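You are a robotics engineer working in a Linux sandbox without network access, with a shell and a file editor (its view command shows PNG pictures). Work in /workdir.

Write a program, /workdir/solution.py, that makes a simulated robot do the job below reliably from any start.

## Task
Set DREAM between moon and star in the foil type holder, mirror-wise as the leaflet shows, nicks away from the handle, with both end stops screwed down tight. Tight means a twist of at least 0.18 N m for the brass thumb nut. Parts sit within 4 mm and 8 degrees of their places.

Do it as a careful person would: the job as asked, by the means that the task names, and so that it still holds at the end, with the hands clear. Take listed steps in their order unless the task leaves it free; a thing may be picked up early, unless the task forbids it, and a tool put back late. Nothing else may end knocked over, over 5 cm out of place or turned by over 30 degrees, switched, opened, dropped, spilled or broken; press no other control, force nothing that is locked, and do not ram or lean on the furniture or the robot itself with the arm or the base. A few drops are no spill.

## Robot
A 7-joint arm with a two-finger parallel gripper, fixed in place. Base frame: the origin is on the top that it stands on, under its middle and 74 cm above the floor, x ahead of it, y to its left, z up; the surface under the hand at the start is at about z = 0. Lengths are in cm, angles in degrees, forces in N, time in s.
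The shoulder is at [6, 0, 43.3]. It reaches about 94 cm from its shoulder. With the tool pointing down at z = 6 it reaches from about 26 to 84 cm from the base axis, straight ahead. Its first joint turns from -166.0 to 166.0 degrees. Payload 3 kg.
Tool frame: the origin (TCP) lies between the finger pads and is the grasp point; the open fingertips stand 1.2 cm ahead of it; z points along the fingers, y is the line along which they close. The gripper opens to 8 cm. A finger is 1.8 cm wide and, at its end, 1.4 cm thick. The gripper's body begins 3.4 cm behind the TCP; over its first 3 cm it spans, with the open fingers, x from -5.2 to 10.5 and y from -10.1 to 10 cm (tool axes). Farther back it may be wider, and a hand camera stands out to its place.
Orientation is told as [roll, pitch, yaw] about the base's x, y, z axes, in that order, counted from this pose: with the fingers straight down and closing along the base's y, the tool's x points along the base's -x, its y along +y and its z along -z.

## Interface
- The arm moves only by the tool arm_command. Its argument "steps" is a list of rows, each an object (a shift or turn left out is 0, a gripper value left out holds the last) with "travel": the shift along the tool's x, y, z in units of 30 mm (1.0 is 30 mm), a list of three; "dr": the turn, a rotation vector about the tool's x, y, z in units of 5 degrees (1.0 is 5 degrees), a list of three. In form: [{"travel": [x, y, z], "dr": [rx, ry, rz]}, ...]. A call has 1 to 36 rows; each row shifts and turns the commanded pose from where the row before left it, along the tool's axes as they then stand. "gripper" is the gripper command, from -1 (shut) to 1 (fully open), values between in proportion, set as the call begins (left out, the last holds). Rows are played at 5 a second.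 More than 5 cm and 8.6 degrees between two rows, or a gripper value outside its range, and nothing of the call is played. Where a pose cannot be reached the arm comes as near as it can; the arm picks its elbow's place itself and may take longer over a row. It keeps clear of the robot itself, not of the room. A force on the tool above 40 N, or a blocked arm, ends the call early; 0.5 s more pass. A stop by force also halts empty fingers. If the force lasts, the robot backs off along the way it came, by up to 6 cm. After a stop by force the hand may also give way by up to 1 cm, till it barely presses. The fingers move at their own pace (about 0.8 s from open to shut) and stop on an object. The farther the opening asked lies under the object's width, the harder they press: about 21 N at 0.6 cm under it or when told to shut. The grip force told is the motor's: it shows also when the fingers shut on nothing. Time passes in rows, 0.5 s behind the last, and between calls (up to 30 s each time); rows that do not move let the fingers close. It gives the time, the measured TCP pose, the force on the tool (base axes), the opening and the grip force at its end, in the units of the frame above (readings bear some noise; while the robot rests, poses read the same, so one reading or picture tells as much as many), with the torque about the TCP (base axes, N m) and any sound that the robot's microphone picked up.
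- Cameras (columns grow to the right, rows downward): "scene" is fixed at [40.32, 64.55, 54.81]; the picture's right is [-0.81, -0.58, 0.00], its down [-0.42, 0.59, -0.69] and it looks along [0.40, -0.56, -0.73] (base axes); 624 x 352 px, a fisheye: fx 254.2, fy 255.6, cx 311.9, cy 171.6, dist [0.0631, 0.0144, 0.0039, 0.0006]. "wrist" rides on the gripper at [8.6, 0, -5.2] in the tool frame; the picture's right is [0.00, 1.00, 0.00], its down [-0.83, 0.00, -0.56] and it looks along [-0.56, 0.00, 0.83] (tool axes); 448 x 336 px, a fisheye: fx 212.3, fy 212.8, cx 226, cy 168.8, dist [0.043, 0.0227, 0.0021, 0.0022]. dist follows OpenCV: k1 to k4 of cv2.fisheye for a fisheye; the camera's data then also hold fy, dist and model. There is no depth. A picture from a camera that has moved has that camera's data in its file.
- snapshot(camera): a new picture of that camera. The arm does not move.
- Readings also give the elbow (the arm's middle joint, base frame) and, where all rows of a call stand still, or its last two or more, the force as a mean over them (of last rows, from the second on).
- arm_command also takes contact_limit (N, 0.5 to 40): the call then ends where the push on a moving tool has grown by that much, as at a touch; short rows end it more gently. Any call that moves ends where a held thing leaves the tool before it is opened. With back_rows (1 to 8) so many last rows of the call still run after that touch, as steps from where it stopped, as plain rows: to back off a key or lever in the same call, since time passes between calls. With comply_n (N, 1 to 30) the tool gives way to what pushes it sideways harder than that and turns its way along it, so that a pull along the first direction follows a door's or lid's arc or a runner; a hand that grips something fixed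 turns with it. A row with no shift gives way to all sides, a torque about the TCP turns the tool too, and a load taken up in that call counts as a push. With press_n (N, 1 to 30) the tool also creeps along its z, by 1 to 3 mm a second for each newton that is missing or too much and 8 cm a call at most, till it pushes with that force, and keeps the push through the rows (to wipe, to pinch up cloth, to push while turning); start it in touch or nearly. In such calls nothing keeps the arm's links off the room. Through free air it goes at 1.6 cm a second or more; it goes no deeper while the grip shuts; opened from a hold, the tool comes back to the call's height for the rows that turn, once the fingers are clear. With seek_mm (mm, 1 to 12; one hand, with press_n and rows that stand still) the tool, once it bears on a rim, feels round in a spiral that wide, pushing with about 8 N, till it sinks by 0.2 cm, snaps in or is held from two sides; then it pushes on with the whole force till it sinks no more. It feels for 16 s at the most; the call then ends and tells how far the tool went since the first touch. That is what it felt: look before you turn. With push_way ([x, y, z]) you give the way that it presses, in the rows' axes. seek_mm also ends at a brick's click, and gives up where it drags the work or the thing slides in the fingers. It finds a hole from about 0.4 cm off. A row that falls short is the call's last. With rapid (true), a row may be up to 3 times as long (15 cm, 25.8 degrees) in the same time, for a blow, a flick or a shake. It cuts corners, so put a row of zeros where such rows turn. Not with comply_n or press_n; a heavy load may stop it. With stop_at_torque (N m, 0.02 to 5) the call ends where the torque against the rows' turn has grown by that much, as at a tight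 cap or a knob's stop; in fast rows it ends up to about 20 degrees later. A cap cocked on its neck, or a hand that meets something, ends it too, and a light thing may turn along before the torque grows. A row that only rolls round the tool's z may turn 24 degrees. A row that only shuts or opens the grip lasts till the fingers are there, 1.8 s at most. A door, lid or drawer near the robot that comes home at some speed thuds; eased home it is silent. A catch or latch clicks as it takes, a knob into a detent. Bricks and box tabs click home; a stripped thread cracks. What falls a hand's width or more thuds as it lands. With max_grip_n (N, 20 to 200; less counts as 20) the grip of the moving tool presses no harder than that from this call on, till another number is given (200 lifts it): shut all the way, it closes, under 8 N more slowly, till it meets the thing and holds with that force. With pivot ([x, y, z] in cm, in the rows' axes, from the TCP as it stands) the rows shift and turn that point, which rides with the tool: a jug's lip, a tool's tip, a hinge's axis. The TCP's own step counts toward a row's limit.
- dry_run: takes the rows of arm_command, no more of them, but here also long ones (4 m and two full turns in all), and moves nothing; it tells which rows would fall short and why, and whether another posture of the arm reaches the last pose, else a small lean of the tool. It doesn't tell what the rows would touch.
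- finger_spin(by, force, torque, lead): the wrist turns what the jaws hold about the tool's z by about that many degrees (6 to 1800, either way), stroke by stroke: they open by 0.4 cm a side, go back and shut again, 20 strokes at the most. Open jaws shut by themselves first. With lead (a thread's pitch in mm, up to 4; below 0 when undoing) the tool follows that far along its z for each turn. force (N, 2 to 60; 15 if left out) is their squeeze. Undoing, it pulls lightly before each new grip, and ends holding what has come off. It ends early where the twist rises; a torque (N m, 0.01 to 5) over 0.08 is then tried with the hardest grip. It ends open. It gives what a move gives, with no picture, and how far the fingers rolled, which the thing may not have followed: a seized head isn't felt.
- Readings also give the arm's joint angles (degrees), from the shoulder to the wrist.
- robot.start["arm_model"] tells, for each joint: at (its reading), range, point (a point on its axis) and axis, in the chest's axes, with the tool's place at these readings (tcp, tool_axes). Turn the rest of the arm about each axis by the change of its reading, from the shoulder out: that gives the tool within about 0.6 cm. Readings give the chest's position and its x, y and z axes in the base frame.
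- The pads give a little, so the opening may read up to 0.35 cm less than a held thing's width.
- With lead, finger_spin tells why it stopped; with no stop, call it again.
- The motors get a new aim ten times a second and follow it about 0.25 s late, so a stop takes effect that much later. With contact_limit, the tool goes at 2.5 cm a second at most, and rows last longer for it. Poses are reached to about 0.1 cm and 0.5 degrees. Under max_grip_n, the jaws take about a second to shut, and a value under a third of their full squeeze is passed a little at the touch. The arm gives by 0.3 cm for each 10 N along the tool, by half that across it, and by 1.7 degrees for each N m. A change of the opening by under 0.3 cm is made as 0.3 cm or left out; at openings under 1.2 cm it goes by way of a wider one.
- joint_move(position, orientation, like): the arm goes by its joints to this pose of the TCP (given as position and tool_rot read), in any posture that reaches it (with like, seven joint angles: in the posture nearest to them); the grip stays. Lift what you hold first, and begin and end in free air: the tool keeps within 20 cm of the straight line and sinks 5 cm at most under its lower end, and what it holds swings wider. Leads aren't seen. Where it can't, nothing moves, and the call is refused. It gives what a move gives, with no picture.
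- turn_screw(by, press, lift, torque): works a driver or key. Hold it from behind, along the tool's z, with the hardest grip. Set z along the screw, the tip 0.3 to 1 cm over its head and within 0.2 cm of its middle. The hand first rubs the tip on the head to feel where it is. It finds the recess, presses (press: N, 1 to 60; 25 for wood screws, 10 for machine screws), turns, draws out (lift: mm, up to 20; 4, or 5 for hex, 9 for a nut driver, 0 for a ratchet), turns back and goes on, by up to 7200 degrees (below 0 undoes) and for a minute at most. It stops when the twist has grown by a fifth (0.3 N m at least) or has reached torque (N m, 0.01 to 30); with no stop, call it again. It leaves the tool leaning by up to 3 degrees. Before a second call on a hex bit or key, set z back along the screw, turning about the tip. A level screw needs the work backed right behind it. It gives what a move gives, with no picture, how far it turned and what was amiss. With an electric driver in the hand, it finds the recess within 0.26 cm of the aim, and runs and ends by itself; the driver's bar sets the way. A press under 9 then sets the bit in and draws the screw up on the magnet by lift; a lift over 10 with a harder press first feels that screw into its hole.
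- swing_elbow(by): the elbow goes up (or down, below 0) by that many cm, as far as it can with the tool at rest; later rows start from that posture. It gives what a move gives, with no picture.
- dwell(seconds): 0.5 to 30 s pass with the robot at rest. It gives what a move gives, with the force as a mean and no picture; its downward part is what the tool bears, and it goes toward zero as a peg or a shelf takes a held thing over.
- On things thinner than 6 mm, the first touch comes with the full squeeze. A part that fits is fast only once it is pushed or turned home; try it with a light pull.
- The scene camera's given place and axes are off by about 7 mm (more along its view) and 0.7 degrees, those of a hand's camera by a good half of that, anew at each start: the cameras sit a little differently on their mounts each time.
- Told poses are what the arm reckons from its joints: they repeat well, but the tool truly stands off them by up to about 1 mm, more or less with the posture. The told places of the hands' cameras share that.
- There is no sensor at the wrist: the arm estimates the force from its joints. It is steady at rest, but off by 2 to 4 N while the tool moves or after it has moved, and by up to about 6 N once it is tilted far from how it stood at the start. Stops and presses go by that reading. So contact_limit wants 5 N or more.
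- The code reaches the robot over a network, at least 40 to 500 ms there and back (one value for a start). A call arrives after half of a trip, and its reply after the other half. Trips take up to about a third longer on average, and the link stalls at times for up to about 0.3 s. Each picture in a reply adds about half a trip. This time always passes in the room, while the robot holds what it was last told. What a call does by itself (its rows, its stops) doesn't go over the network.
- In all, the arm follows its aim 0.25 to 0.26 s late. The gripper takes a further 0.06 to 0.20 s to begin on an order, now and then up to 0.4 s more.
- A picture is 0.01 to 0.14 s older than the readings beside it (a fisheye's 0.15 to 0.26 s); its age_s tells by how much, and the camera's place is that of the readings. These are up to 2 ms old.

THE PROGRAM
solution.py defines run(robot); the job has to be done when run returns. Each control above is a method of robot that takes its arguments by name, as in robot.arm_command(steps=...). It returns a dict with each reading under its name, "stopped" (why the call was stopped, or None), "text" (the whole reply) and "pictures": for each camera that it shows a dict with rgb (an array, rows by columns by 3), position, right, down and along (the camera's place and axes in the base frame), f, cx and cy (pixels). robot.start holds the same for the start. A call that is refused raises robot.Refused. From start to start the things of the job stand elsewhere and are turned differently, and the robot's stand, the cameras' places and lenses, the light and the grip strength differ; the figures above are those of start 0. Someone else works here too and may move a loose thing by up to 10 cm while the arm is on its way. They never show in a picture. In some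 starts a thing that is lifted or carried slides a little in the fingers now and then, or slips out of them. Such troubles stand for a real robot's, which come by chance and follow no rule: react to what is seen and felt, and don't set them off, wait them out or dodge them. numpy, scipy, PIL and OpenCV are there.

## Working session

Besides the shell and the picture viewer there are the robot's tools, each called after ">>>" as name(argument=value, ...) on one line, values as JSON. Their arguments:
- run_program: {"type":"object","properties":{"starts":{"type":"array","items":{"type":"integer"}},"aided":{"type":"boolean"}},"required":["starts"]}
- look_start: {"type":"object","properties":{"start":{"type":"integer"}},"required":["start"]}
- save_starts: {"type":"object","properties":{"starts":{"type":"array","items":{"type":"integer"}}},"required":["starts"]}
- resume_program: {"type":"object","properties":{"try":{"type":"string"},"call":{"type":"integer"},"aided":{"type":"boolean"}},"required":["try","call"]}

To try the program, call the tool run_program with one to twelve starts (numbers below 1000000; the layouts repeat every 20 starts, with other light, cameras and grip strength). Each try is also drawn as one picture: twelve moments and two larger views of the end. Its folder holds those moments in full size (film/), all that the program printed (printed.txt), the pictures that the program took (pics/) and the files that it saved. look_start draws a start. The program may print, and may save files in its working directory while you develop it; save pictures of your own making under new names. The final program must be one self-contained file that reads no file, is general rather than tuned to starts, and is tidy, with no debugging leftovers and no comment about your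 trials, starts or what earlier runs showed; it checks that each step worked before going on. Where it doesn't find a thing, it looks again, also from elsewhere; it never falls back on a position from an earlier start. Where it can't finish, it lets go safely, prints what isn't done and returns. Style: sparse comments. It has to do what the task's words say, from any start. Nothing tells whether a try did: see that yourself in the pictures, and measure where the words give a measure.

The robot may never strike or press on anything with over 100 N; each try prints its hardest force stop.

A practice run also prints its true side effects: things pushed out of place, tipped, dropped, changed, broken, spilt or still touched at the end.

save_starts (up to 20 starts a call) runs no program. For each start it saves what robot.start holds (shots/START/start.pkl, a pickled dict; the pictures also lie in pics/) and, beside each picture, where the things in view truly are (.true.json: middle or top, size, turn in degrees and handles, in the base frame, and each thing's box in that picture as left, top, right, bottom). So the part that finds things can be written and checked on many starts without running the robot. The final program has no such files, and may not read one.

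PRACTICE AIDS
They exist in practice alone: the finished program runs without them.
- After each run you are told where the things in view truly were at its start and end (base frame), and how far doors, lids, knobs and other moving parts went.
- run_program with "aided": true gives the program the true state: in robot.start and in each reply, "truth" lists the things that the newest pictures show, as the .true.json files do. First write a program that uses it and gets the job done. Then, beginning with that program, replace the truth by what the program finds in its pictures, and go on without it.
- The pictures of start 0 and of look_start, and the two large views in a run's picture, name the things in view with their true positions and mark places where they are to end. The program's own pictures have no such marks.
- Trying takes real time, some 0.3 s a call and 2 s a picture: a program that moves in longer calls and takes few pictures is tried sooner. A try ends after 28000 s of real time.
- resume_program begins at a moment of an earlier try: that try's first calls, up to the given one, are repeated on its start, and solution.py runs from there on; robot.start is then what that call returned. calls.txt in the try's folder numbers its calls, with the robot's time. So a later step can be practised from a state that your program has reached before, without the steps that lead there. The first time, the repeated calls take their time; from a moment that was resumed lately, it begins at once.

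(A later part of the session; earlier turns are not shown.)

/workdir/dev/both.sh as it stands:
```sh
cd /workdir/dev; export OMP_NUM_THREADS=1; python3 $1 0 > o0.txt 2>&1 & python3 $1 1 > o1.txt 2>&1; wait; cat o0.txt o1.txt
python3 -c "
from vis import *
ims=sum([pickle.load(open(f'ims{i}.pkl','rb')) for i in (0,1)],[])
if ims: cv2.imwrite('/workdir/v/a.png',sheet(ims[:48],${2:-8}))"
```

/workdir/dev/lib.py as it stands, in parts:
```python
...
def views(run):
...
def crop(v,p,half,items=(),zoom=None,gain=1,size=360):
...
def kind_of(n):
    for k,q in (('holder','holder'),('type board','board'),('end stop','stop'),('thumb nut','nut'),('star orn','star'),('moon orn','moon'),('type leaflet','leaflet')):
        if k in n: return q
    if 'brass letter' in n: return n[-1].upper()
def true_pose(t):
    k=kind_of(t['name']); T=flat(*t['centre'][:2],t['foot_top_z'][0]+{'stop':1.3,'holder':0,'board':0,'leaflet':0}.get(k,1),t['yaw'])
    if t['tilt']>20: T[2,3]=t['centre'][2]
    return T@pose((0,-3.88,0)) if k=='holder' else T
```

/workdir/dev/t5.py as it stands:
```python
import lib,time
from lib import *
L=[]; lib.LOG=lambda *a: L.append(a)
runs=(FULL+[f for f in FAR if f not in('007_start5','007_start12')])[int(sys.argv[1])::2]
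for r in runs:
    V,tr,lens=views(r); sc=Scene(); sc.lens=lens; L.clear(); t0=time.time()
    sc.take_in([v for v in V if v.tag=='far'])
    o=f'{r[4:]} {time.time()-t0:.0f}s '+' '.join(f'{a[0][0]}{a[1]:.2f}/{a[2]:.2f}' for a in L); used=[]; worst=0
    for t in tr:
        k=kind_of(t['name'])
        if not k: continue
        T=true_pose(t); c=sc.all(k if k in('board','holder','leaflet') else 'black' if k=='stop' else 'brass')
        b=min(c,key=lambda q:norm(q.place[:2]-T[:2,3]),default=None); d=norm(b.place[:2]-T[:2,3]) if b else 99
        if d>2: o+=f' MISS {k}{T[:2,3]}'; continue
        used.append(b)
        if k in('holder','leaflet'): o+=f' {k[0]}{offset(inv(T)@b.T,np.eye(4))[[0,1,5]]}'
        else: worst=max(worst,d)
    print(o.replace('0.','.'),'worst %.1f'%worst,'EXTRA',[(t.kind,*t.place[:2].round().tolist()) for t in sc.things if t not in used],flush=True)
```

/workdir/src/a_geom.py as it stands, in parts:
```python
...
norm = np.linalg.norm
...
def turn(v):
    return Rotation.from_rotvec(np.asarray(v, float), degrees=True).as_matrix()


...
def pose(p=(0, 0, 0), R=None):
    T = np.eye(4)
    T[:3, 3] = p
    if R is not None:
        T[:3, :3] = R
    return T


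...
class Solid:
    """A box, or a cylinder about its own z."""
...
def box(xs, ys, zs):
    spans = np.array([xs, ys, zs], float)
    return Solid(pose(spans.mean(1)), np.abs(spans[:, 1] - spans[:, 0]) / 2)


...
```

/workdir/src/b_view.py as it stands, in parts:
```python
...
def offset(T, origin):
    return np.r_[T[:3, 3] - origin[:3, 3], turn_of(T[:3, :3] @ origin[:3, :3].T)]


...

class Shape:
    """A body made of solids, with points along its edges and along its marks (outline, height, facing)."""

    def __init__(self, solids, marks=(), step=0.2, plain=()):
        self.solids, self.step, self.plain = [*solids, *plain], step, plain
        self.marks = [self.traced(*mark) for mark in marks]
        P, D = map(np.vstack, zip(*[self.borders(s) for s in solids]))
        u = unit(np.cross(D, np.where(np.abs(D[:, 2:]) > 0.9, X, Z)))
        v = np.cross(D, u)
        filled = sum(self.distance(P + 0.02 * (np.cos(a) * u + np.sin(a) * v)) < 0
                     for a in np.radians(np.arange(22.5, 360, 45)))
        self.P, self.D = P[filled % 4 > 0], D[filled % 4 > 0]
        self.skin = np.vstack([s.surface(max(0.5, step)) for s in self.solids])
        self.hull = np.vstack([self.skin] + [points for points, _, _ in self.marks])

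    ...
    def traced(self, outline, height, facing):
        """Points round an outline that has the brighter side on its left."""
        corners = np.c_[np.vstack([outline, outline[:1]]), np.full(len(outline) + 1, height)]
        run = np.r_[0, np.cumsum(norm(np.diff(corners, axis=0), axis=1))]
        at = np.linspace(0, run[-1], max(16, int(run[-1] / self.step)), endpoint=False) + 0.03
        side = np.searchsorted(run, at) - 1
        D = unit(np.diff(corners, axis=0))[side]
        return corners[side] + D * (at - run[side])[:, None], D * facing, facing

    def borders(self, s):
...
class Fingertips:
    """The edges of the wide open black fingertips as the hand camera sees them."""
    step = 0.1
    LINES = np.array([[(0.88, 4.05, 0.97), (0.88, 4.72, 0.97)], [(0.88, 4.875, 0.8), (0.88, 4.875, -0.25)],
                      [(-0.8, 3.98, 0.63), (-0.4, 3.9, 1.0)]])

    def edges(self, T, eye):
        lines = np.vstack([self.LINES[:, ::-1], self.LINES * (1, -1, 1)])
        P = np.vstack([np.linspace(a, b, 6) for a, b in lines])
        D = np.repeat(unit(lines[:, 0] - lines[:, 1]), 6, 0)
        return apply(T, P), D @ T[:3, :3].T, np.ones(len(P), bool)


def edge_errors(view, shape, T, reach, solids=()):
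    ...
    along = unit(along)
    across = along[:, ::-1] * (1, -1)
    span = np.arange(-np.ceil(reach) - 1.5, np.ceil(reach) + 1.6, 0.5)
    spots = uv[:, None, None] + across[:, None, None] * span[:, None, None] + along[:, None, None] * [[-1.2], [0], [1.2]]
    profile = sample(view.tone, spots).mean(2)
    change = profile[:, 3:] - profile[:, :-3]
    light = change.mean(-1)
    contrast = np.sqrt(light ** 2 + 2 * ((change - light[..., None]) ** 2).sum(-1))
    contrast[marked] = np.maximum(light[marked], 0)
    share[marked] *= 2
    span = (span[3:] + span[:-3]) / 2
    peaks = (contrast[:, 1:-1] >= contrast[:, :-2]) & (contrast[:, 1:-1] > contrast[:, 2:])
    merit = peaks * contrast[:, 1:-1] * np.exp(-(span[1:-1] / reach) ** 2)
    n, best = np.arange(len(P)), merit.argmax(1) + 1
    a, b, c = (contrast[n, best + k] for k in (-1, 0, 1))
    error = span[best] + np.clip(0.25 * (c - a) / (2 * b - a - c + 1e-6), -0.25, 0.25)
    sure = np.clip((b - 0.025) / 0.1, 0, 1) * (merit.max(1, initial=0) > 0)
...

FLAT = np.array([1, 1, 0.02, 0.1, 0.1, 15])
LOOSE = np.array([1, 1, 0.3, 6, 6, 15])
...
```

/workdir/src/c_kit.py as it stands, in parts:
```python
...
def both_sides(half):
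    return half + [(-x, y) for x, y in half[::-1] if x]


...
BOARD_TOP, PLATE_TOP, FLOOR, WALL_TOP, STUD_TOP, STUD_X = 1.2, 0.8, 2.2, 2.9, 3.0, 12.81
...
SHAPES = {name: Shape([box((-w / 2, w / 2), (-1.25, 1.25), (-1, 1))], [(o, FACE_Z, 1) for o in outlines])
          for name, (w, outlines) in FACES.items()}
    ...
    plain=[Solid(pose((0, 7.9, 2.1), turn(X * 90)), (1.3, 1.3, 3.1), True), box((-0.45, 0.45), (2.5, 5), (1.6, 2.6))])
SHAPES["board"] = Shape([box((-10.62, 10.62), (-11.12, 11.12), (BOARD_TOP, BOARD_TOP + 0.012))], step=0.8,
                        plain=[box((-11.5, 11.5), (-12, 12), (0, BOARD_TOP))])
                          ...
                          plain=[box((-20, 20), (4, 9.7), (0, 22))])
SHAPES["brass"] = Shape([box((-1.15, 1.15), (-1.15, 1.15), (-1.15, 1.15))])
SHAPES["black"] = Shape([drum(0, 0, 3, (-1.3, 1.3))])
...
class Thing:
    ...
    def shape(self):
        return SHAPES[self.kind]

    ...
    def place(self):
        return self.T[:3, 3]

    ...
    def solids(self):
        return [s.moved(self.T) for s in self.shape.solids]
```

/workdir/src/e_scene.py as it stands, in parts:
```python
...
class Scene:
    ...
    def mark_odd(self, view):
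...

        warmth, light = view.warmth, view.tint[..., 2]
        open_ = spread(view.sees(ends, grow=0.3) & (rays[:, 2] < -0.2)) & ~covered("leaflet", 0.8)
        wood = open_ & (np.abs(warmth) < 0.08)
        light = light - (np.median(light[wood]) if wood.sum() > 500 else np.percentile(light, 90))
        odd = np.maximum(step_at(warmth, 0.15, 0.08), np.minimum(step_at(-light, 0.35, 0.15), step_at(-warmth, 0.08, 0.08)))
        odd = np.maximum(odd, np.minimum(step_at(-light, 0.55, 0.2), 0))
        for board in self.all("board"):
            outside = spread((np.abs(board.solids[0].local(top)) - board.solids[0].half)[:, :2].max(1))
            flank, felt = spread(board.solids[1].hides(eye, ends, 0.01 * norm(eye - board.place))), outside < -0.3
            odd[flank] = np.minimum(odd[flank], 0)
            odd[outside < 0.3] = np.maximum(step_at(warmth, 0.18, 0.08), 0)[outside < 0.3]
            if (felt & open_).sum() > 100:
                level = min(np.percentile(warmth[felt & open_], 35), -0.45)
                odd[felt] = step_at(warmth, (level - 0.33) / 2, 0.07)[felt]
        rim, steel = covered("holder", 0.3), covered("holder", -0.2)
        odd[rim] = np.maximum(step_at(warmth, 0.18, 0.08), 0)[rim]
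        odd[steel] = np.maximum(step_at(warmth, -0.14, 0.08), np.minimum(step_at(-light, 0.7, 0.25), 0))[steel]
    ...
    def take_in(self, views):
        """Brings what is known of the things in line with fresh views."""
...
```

```bash
cd /workdir/dev && cat > t7.py <<'E'
from lib import *
ims=[]
V,tr,lens=views('007_start18'); sc=Scene(); sc.lens=lens; sc.take_in(V[:11])
print([(offset(true_pose(t),b.T)) for t in tr for b in sc.all('board') if kind_of(t['name'])=='board' and norm(b.place-t['centre'])<5])
v=V[9]; b=max(sc.all('board'),key=lambda b:b.place[0])
ims.append(crop(v,b.place,80,[(b.shape,b.T)],size=400)); v.rgb=np.uint8(np.dstack([v.odd*127+128]*3)); ims.append(crop(v,b.place,80,size=400))
V,tr,lens=views('007_start19'); sc=Scene(); sc.lens=lens; sc.take_in(V[:11]); l=sc.all('leaflet')[0]
for i in (3,7): ims.append(crop(V[i],l.place+Z*10,140,[(l.shape,l.T)],size=400))
cv2.imwrite('/workdir/v/a.png',np.hstack(ims))
E
OMP_NUM_THREADS=1 python3 t7.py
```

```text
[array([ 0.02,  0.03,  0.01, -0.04, -0.12, -0.32]), array([ 0.98,  0.23, -0.01, -0.19,  0.94,  0.17])]
```

View /workdir/v/a.png

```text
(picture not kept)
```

```bash
cd /workdir && python3 - <<'E'
t=open('src/b_view.py').read()
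t=t.replace('''step=0.2, plain=()):
        self.solids, self.step, self.plain = [*solids, *plain], step, plain''','''step=0.2, plain=(), channel=BRIGHTER):
        self.solids, self.step, self.plain, self.channel = [*solids, *plain], step, plain, channel''')
t=t.replace("zip(*[self.borders(s) for s in solids]))","zip(np.zeros((2, 0, 3)), *[self.borders(s) for s in solids]))")
t=t.replace("class Shape:","BRIGHTER, WARMER = np.ones(3) / 3, X - Z\n\n\nclass Shape:")
t=t.replace("    step = 0.1\n","    step, channel = 0.1, BRIGHTER\n")
t=t.replace("np.maximum(light[marked], 0)","np.maximum(change[marked] @ shape.channel, 0)")
t=t.replace("that has the brighter side on its left","that has the brighter (or warmer) side on its left")
t=t.replace("corners = np.c_[np.vstack([outline, outline[:1]]), np.full(len(outline) + 1, height)]","corners = np.c_[outline, np.broadcast_to(height, len(outline))][[*range(len(outline)), 0]]")
t=t.replace("FLAT = np.array([1, 1, 0.02, 0.1, 0.1, 15])","FLAT = np.array([1, 1, 0.004, 0.02, 0.02, 15])")
open('src/b_view.py','w').write(t)
t=open('src/c_kit.py').read()
a=t.index('SHAPES["board"]'); b=t.index('SHAPES["brass"]')
t=t[:a]+'''SHAPES["board"] = Shape([], [(both_sides([(10.62, 11.12), (10.62, -11.12)]), BOARD_TOP, 1)], step=0.8, channel=WARMER,
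                        plain=[box((-11.5, 11.5), (-12, 12), (0, BOARD_TOP))])
SHAPES["leaflet"] = Shape([], [(both_sides([(21, 5.7), (21, -9.5)]), [26.4, 0, 0, 26.4], 1)], step=2.0, channel=WARMER,
                          plain=[Solid(pose((0, -1.6, 13.0), turn(X * -30)), (21, 0.3, 15.25)), box((-20, 20), (4, 9.7), (0, 22))])
'''+t[b:]
open('src/c_kit.py','w').write(t)
t=open('src/e_scene.py').read()
t=t.replace("board.solids[0].half)[:, :2].max(1))","board.solids[0].half)[:, :2].max(1) + 0.88)").replace("board.solids[1].hides","board.solids[0].hides")
open('src/e_scene.py','w').write(t)
E
bash dev/both.sh t6.py; bash dev/both.sh t5.py | cut -c1-230
```

```text
start3 leaf[ 0.15 -0.18 -0.39] star:1.49/1.28 23s
start19 leaf[0.64 0.15 0.01] A:1.60/1.39 L:2.04/1.17 BAD(L [ 0.26 -0.04  0.2  -7.33 -3.65 -0.15] tilt 8/0) P:1.49/1.29 stop:1.08/1.01? BAD(stop [  -0.15    0.01   -0.83 -176.7    -3.2    32.27] tilt 159/0) K:1.55/1.30 nut:1.33/1.27? stop:1.80/1.21 BAD(stop [ 0.05 -0.03  0.6   1.32 -0.38  0.1 ] tilt 1/0) nut:1.40/1.19 20s
start5 leaf[0.37 0.31 0.66] nut:1.44/1.42? 10s
start12 leaf[ 0.35 -0.19  0.32] nut:1.47/1.24 L:0.55/0.54? BAD(nut [   0.86   -6.94    0.     -0.      0.   -167.63] tilt 0/0) L:0.56/0.55? BAD(nut [   1.35   -3.82    0.     -0.     -0.   -164.87] tilt 0/0) nut:0.54/0.52? BAD(D [  7.37  -2.4    0.28   0.47 -90.02   3.61] tilt 90/0) nut:0.63/0.61? BAD(star [ 3.52  6.59  1.48 17.63 88.99 21.63] tilt 90/0) nut:0.54/0.50? BAD(D [   5.91   -5.73    0.28 -121.21   -8.71 -120.83] tilt 90/0) 21s
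start36 leaf[-0.07 -0.43 -0.88] nut:0.64/0.62? BAD(nut [  1.12  -4.62   0.48 -39.36  85.99 -53.43] tilt 90/7) nut:0.61/0.59? BAD(D [ 10.85   2.55   0.28 -41.08 -90.49  74.53] tilt 90/0) nut:0.55/0.51? BAD(D [ 10.72  -0.79   0.28 -88.53  37.86 -62.09] tilt 90/0) nut:0.62/0.62? BAD(nut [  1.15  -7.93   0.48 -64.81  63.41 -20.97] tilt 90/7) nut:0.55/0.46? BAD(P [ 10.46   0.24  -0.03  83.02 -56.54 -50.39] tilt 96/0) L:0.73/0.50? BAD(P [  10.75    2.42   -0.52    7.62    1.61 -176.78] tilt 5/0) L:0.73/0.63? BAD(nut [   1.01   -2.36    0.2    -0.      0.   -146.09] tilt 0/7) 24s
start18 leaf[ 0.71  0.01 -0.41] E:1.28/1.21? stop:1.37/1.36? BAD(stop [-0.52 -0.27 -0.    0.    0.    0.11] tilt 0/0) A:1.74/1.51 nut:0.47/0.45? BAD(nut [ -1.63  -0.3    0.28 -65.05  62.32  -7.5 ] tilt 90/0) nut:0.81/0.72? BAD(star [   3.12    0.58   -0.02  104.17   36.79 -103.51] tilt 90/90) nut:0.45/0.44? BAD(L [ -8.01   0.44  -0.92 -90.18  21.04 -40.79] tilt 90/0) L:0.62/0.52? BAD(stop [  -5.37   -2.44   -1.5    -0.     -0.   -177.78] tilt 0/0) L:0.67/0.55? BAD(stop [  -5.77   -0.14   -1.5    -0.      0.   -175.28] tilt 0/0) nut:0.52/0.52? BAD(A [ -5.09   4.15  -0.92  88.67 -21.09 -27.23] tilt 90/0) 32s
start21 leaf[-0.03 -0.14 -0.3 ] nut:0.59/0.57? BAD(star [ -1.89   0.31   1.2  167.01  67.15   0.  ] tilt 180/0) nut:0.63/0.51? BAD(star [  0.29  11.42   1.72 115.53 -63.83 -94.75] tilt 107/0) L:0.52/0.46? BAD(star [ -1.26   7.09   1.2    0.    -0.   121.73] tilt 0/0) nut:0.65/0.55? BAD(D [ 12.1    6.    -0.01  53.69 -97.12 -77.48] tilt 99/0) nut:0.59/0.57? BAD(star [ -1.35   2.33   1.2  164.12  73.92   0.  ] tilt 180/0) nut:0.34/0.31? BAD(star [  -3.15   -2.25    1.2  -165.54  -70.7    -0.  ] tilt 180/0) 21s
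start29 leaf[0.25 0.27 0.17] stop:1.06/1.04? BAD(stop [-0.9   0.07  0.   -0.   -0.   -1.76] tilt 0/0) star:1.88/1.81? nut:1.57/1.17 BAD(nut [  0.12   0.14   0.2   -0.     0.   -28.77] tilt 0/7) L:0.96/0.56? BAD(nut [ 0.35  2.16  0.2  -0.    0.   -9.84] tilt 0/7) nut:0.62/0.58? BAD(nut [ -0.33  -7.32   0.48  68.76 -83.08 -98.04] tilt 90/7) nut:0.58/0.56? BAD(nut [-0.1  -2.23  0.48 67.65 63.93 44.24] tilt 90/7) L:0.62/0.53? BAD(D [  6.9   -4.06  -0.    -0.     0.   -96.44] tilt 0/0) nut:0.72/0.72? BAD(D [   6.96   -7.98    0.   -131.28  123.15    0.  ] tilt 180/0) 25s
start34 leaf[-0.3  -0.13  0.13] nut:0.69/0.63? BAD(nut [  -1.51   -0.24    0.9  -119.23  134.85    0.  ] tilt 180/90) nut:0.46/0.43? BAD(nut [ -0.7    7.27   1.18  -6.89 -89.78   5.67] tilt 90/90) nut:0.42/0.40? BAD(nut [  -2.6    -2.62    1.18 -123.5     9.69 -123.65] tilt 90/90) brass:0.59/0.50? BAD(nut [ -1.17   2.42   0.79 -13.19   0.   177.9 ] tilt 8/90) nut:0.53/0.51? BAD(nut [ -0.68  10.02   1.18 113.93 -34.67 117.65] tilt 90/90) nut:1.45/1.23 22s
start37 leaf[ 0.04 -0.12  0.26] nut:0.54/0.49? BAD(D [ 11.37   8.67   0.28 -70.28 -67.05  65.81] tilt 90/0) nut:0.56/0.52? BAD(D [ 11.07   2.09   0.28 -69.54 -68.22  66.99] tilt 90/0) nut:0.60/0.55? BAD(D [ 11.21   6.52   0.28 -68.2  -70.28  69.08] tilt 90/0) nut:0.84/0.74? BAD(star [-1.63  3.29  1.2  90.85 38.01 95.49] tilt 84/0) nut:0.59/0.53? BAD(star [ -1.53   9.61   1.48  41.13 -82.85 -39.96] tilt 90/0) nut:1.70/1.45 nut:0.61/0.56? BAD(star [ -1.7    6.18   1.48  39.46 -83.93 -41.85] tilt 90/0) 21s
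start3 8s b.73/.59 b.64/.64 b.08/.00 h.82/.63 l.70/.29 h[ .32  .23 -.13] l[ .15 -.18 -.39] worst 0.6 EXTRA []
start19 8s b.74/.41 b.69/.43 b.12/.21 h.75/.49 l.66/.22 h[.31 .2  .06] l[.64 .15 .01] worst 0.8 EXTRA []
start5 9s b.80/.58 b.32/.89 b.08/.03 h.80/.61 l.61/.13 h[.46 .28 .46] MISS stop[-37.   11.2] l[.54 .4  .97] MISS M[-29.1   9.4] MISS E[-24.5  14.7] MISS moon[-21.8   7.6] MISS K[-17.1  12.9] worst 0.8 EXTRA []
start12 9s b.64/.48 b.59/.51 b.08/.01 h.78/.52 l.71/.25 h[ .01 -.06 -.1 ] l[ .35 -.19  .32] worst 1.1 EXTRA [('brass', 76.0, 35.0), ('brass', 76.0, 38.0), ('brass', 75.0, 30.0), ('brass', 74.0, 23.0), ('brass', 74.0, 27.0)]
start36 8s b.72/.59 b.68/.62 b.08/.33 h.81/.62 l.76/.39 h[-.05 -.12 -.43] MISS nut[72.  45.2] l[-.07 -.43 -.88] worst 0.7 EXTRA [('brass', 72.0, 40.0), ('brass', 72.0, 34.0), ('brass', 73.0, 30.0), ('brass', 72.0, 37.0), ('brass',
start1 8s b.71/.57 b.70/.59 b.08/.07 h.82/.70 l.69/.48 h[.16 .19 .24] l[-.02  .07  .2 ] worst 1.0 EXTRA []
start10 8s b.71/.59 b.62/.63 b.12/.12 h.85/.59 l.73/.35 h[-.06 -.12 -.24] l[-.12 -.35 -.81] MISS K[-4.3 2.8] worst 0.9 EXTRA [('brass', 66.0, 37.0), ('brass', 65.0, 25.0), ('brass', 66.0, 33.0), ('brass', 66.0, 39.0), ('brass', 65
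start13 8s b.75/.45 b.67/.57 b.08/.00 h.79/.65 l.64/.17 h[-.06 -.05 -.1 ] l[ .   -.01 -.18] worst 0.8 EXTRA [('brass', 69.0, 38.0), ('brass', 69.0, 42.0), ('brass', 71.0, 27.0), ('brass', 70.0, 33.0), ('brass', 71.0, 30.0)]
start16 8s b.75/.55 b.71/.55 b.08/.33 h.82/.60 l.66/.14 h[.56 .43 .05] MISS nut[72.  45.2] l[ .26  .35 -.55] worst 1.4 EXTRA [('brass', 75.0, 47.0)]
start18 9s b.71/.67 b.69/.66 b.08/.01 h.79/.64 l.74/.43 h[ .23  .11 -.13] l[ .71  .01 -.41] worst 0.5 EXTRA [('brass', 81.0, 31.0), ('brass', 65.0, 22.0), ('brass', 63.0, 31.0), ('brass', 62.0, 35.0), ('brass', 62.0, 38.0), ('bras
start21 8s b.73/.51 b.71/.58 b.10/.07 h.79/.53 l.69/.24 h[-.12 -.11 -.12] MISS star[61.1 23. ] l[-.03 -.14 -.3 ] worst 0.8 EXTRA [('brass', 58.0, 22.0), ('brass', 61.0, 34.0), ('brass', 60.0, 30.0), ('brass', 61.0, 38.0), ('brass'
start29 9s b.68/.53 b.68/.47 b.08/.10 h.78/.55 l.74/.39 h[ .03  .02 -.18] l[.25 .27 .17] worst 0.8 EXTRA [('brass', 76.0, 40.0), ('brass', 75.0, 30.0), ('brass', 75.0, 33.0), ('brass', 75.0, 27.0), ('brass', 75.0, 23.0)]
start34 8s b.69/.55 b.62/.67 b.08/.00 h.84/.64 l.73/.27 h[ .17  .03 -.49] l[-.3  -.13  .13] worst 1.1 EXTRA [('brass', 66.0, 29.0), ('brass', 66.0, 36.0), ('brass', 65.0, 25.0), ('brass', 66.0, 32.0), ('brass', 67.0, 39.0)]
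start37 9s b.66/.62 b.65/.57 b.08/.00 h.82/.68 l.72/.31 h[ .11 -.03 -.16] l[ .04 -.12  .26] worst 0.9 EXTRA [('brass', 85.0, 40.0), ('brass', 84.0, 32.0), ('brass', 84.0, 36.0), ('brass', 84.0, 23.0), ('brass', 84.0, 28.0), ('bras
start9 9s b.68/.63 b.65/.55 b.14/.24 h.86/.71 l.73/.43 h[-.03 -.09 -.03] l[-.07 -.2   .29] worst 1.0 EXTRA [('brass', -10.0, 41.0), ('brass', 75.0, 33.0), ('brass', 75.0, 40.0), ('brass', 75.0, 29.0), ('brass', -11.0, 26.0), ('bra
start11 8s b.71/.44 b.62/.51 b.08/.00 h.76/.49 l.76/.35 h[-.08 -.11 -.04] l[ .01 -.08 -.17] worst 1.1 EXTRA [('brass', 68.0, 36.0), ('brass', 68.0, 39.0), ('brass', 69.0, 27.0), ('brass', 70.0, 24.0), ('brass', 69.0, 32.0), ('bras
start14 8s b.66/.60 b.62/.61 b.08/.00 h.79/.47 l.72/.20 h[-.29 -.17 -.02] l[-.42 -.08  .51] worst 1.1 EXTRA []
start17 8s b.70/.62 b.67/.57 b.08/.01 h.81/.51 l.65/.13 h[.25 .25 .1 ] l[-.38  .23  .  ] worst 0.6 EXTRA []
```

```bash
cd /workdir && sed -i 's/BOARD_TOP, 1)\], step=0.8, channel=WARMER,/BOARD_TOP, 1)], step=0.8,/' src/c_kit.py && bash dev/both.sh t6.py | cut -c1-200; bash dev/both.sh t5.py | sed 's/ b\.0[^ ]*//; s/ l[.[].*worst/ w/' | cut -c1-120
```

```text
start3 leaf[ 0.15 -0.18 -0.39] star:1.47/1.46? 20s
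start19 leaf[0.64 0.15 0.01] 22s
start5 leaf[0.37 0.31 0.66] 10s
start12 leaf[ 0.35 -0.19  0.32] 15s
start36 leaf[-0.07 -0.43 -0.88] 19s
start18 leaf[ 0.71  0.01 -0.41] L:0.62/0.40? BAD(D [  1.06   0.01  -0.16  -2.6   -6.63 -78.08] tilt 7/0) 20s
start21 leaf[-0.03 -0.14 -0.3 ] 17s
start29 leaf[0.25 0.27 0.17] star:1.90/1.84? nut:0.45/0.43? BAD(nut [  0.99   0.39  -0.72  84.76 -49.28 -69.54] tilt 90/7) 20s
start34 leaf[-0.3  -0.13  0.13] nut:1.55/1.30 16s
start37 leaf[ 0.04 -0.12  0.26] 16s
start3 9s b.73/.75 b.64/.82 h.82/.63 w 0.6 EXTRA []
start19 9s b.74/.45 b.69/.61 b.12/.25 h.75/.49 w 0.7 EXTRA []
start5 9s b.80/.83 b.32/.92 h.80/.61 w 0.7 EXTRA []
start12 10s b.64/.52 b.59/.59 h.78/.52 w 0.5 EXTRA []
start36 10s b.72/.76 b.68/.82 h.81/.62 w 0.4 EXTRA []
start1 10s b.71/.79 b.70/.80 h.82/.70 w 0.5 EXTRA []
start10 10s b.71/.78 b.62/.76 b.12/.14 h.85/.59 w 0.7 EXTRA []
start13 9s b.75/.58 b.67/.71 h.79/.65 w 0.6 EXTRA []
start16 11s b.75/.83 b.71/.81 h.82/.60 w 0.5 EXTRA []
start18 10s b.71/.76 b.69/.64 h.79/.64 w 0.7 EXTRA [('brass', 80.0, 30.0)]
start21 10s b.73/.63 b.71/.82 b.10/.11 h.79/.53 w 0.6 EXTRA []
start29 10s b.68/.73 b.68/.64 h.78/.55 w 0.4 EXTRA [('brass', 78.0, 37.0)]
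start34 10s b.69/.87 b.62/.79 h.84/.64 w 0.8 EXTRA []
start37 10s b.66/.86 b.65/.78 h.82/.68 w 0.5 EXTRA []
start9 10s b.68/.77 b.65/.81 b.14/.22 h.86/.71 w 2.0 EXTRA []
start11 11s b.71/.43 b.62/.60 h.76/.49 w 0.8 EXTRA []
start14 11s b.66/.45 b.62/.55 h.79/.47 w 0.8 EXTRA []
start17 9s b.70/.54 b.67/.57 h.81/.51 w 0.9 EXTRA [('brass', 85.0, 39.0), ('brass', 85.0, 36.0), ('brass', 85.0, 31.0), 
```

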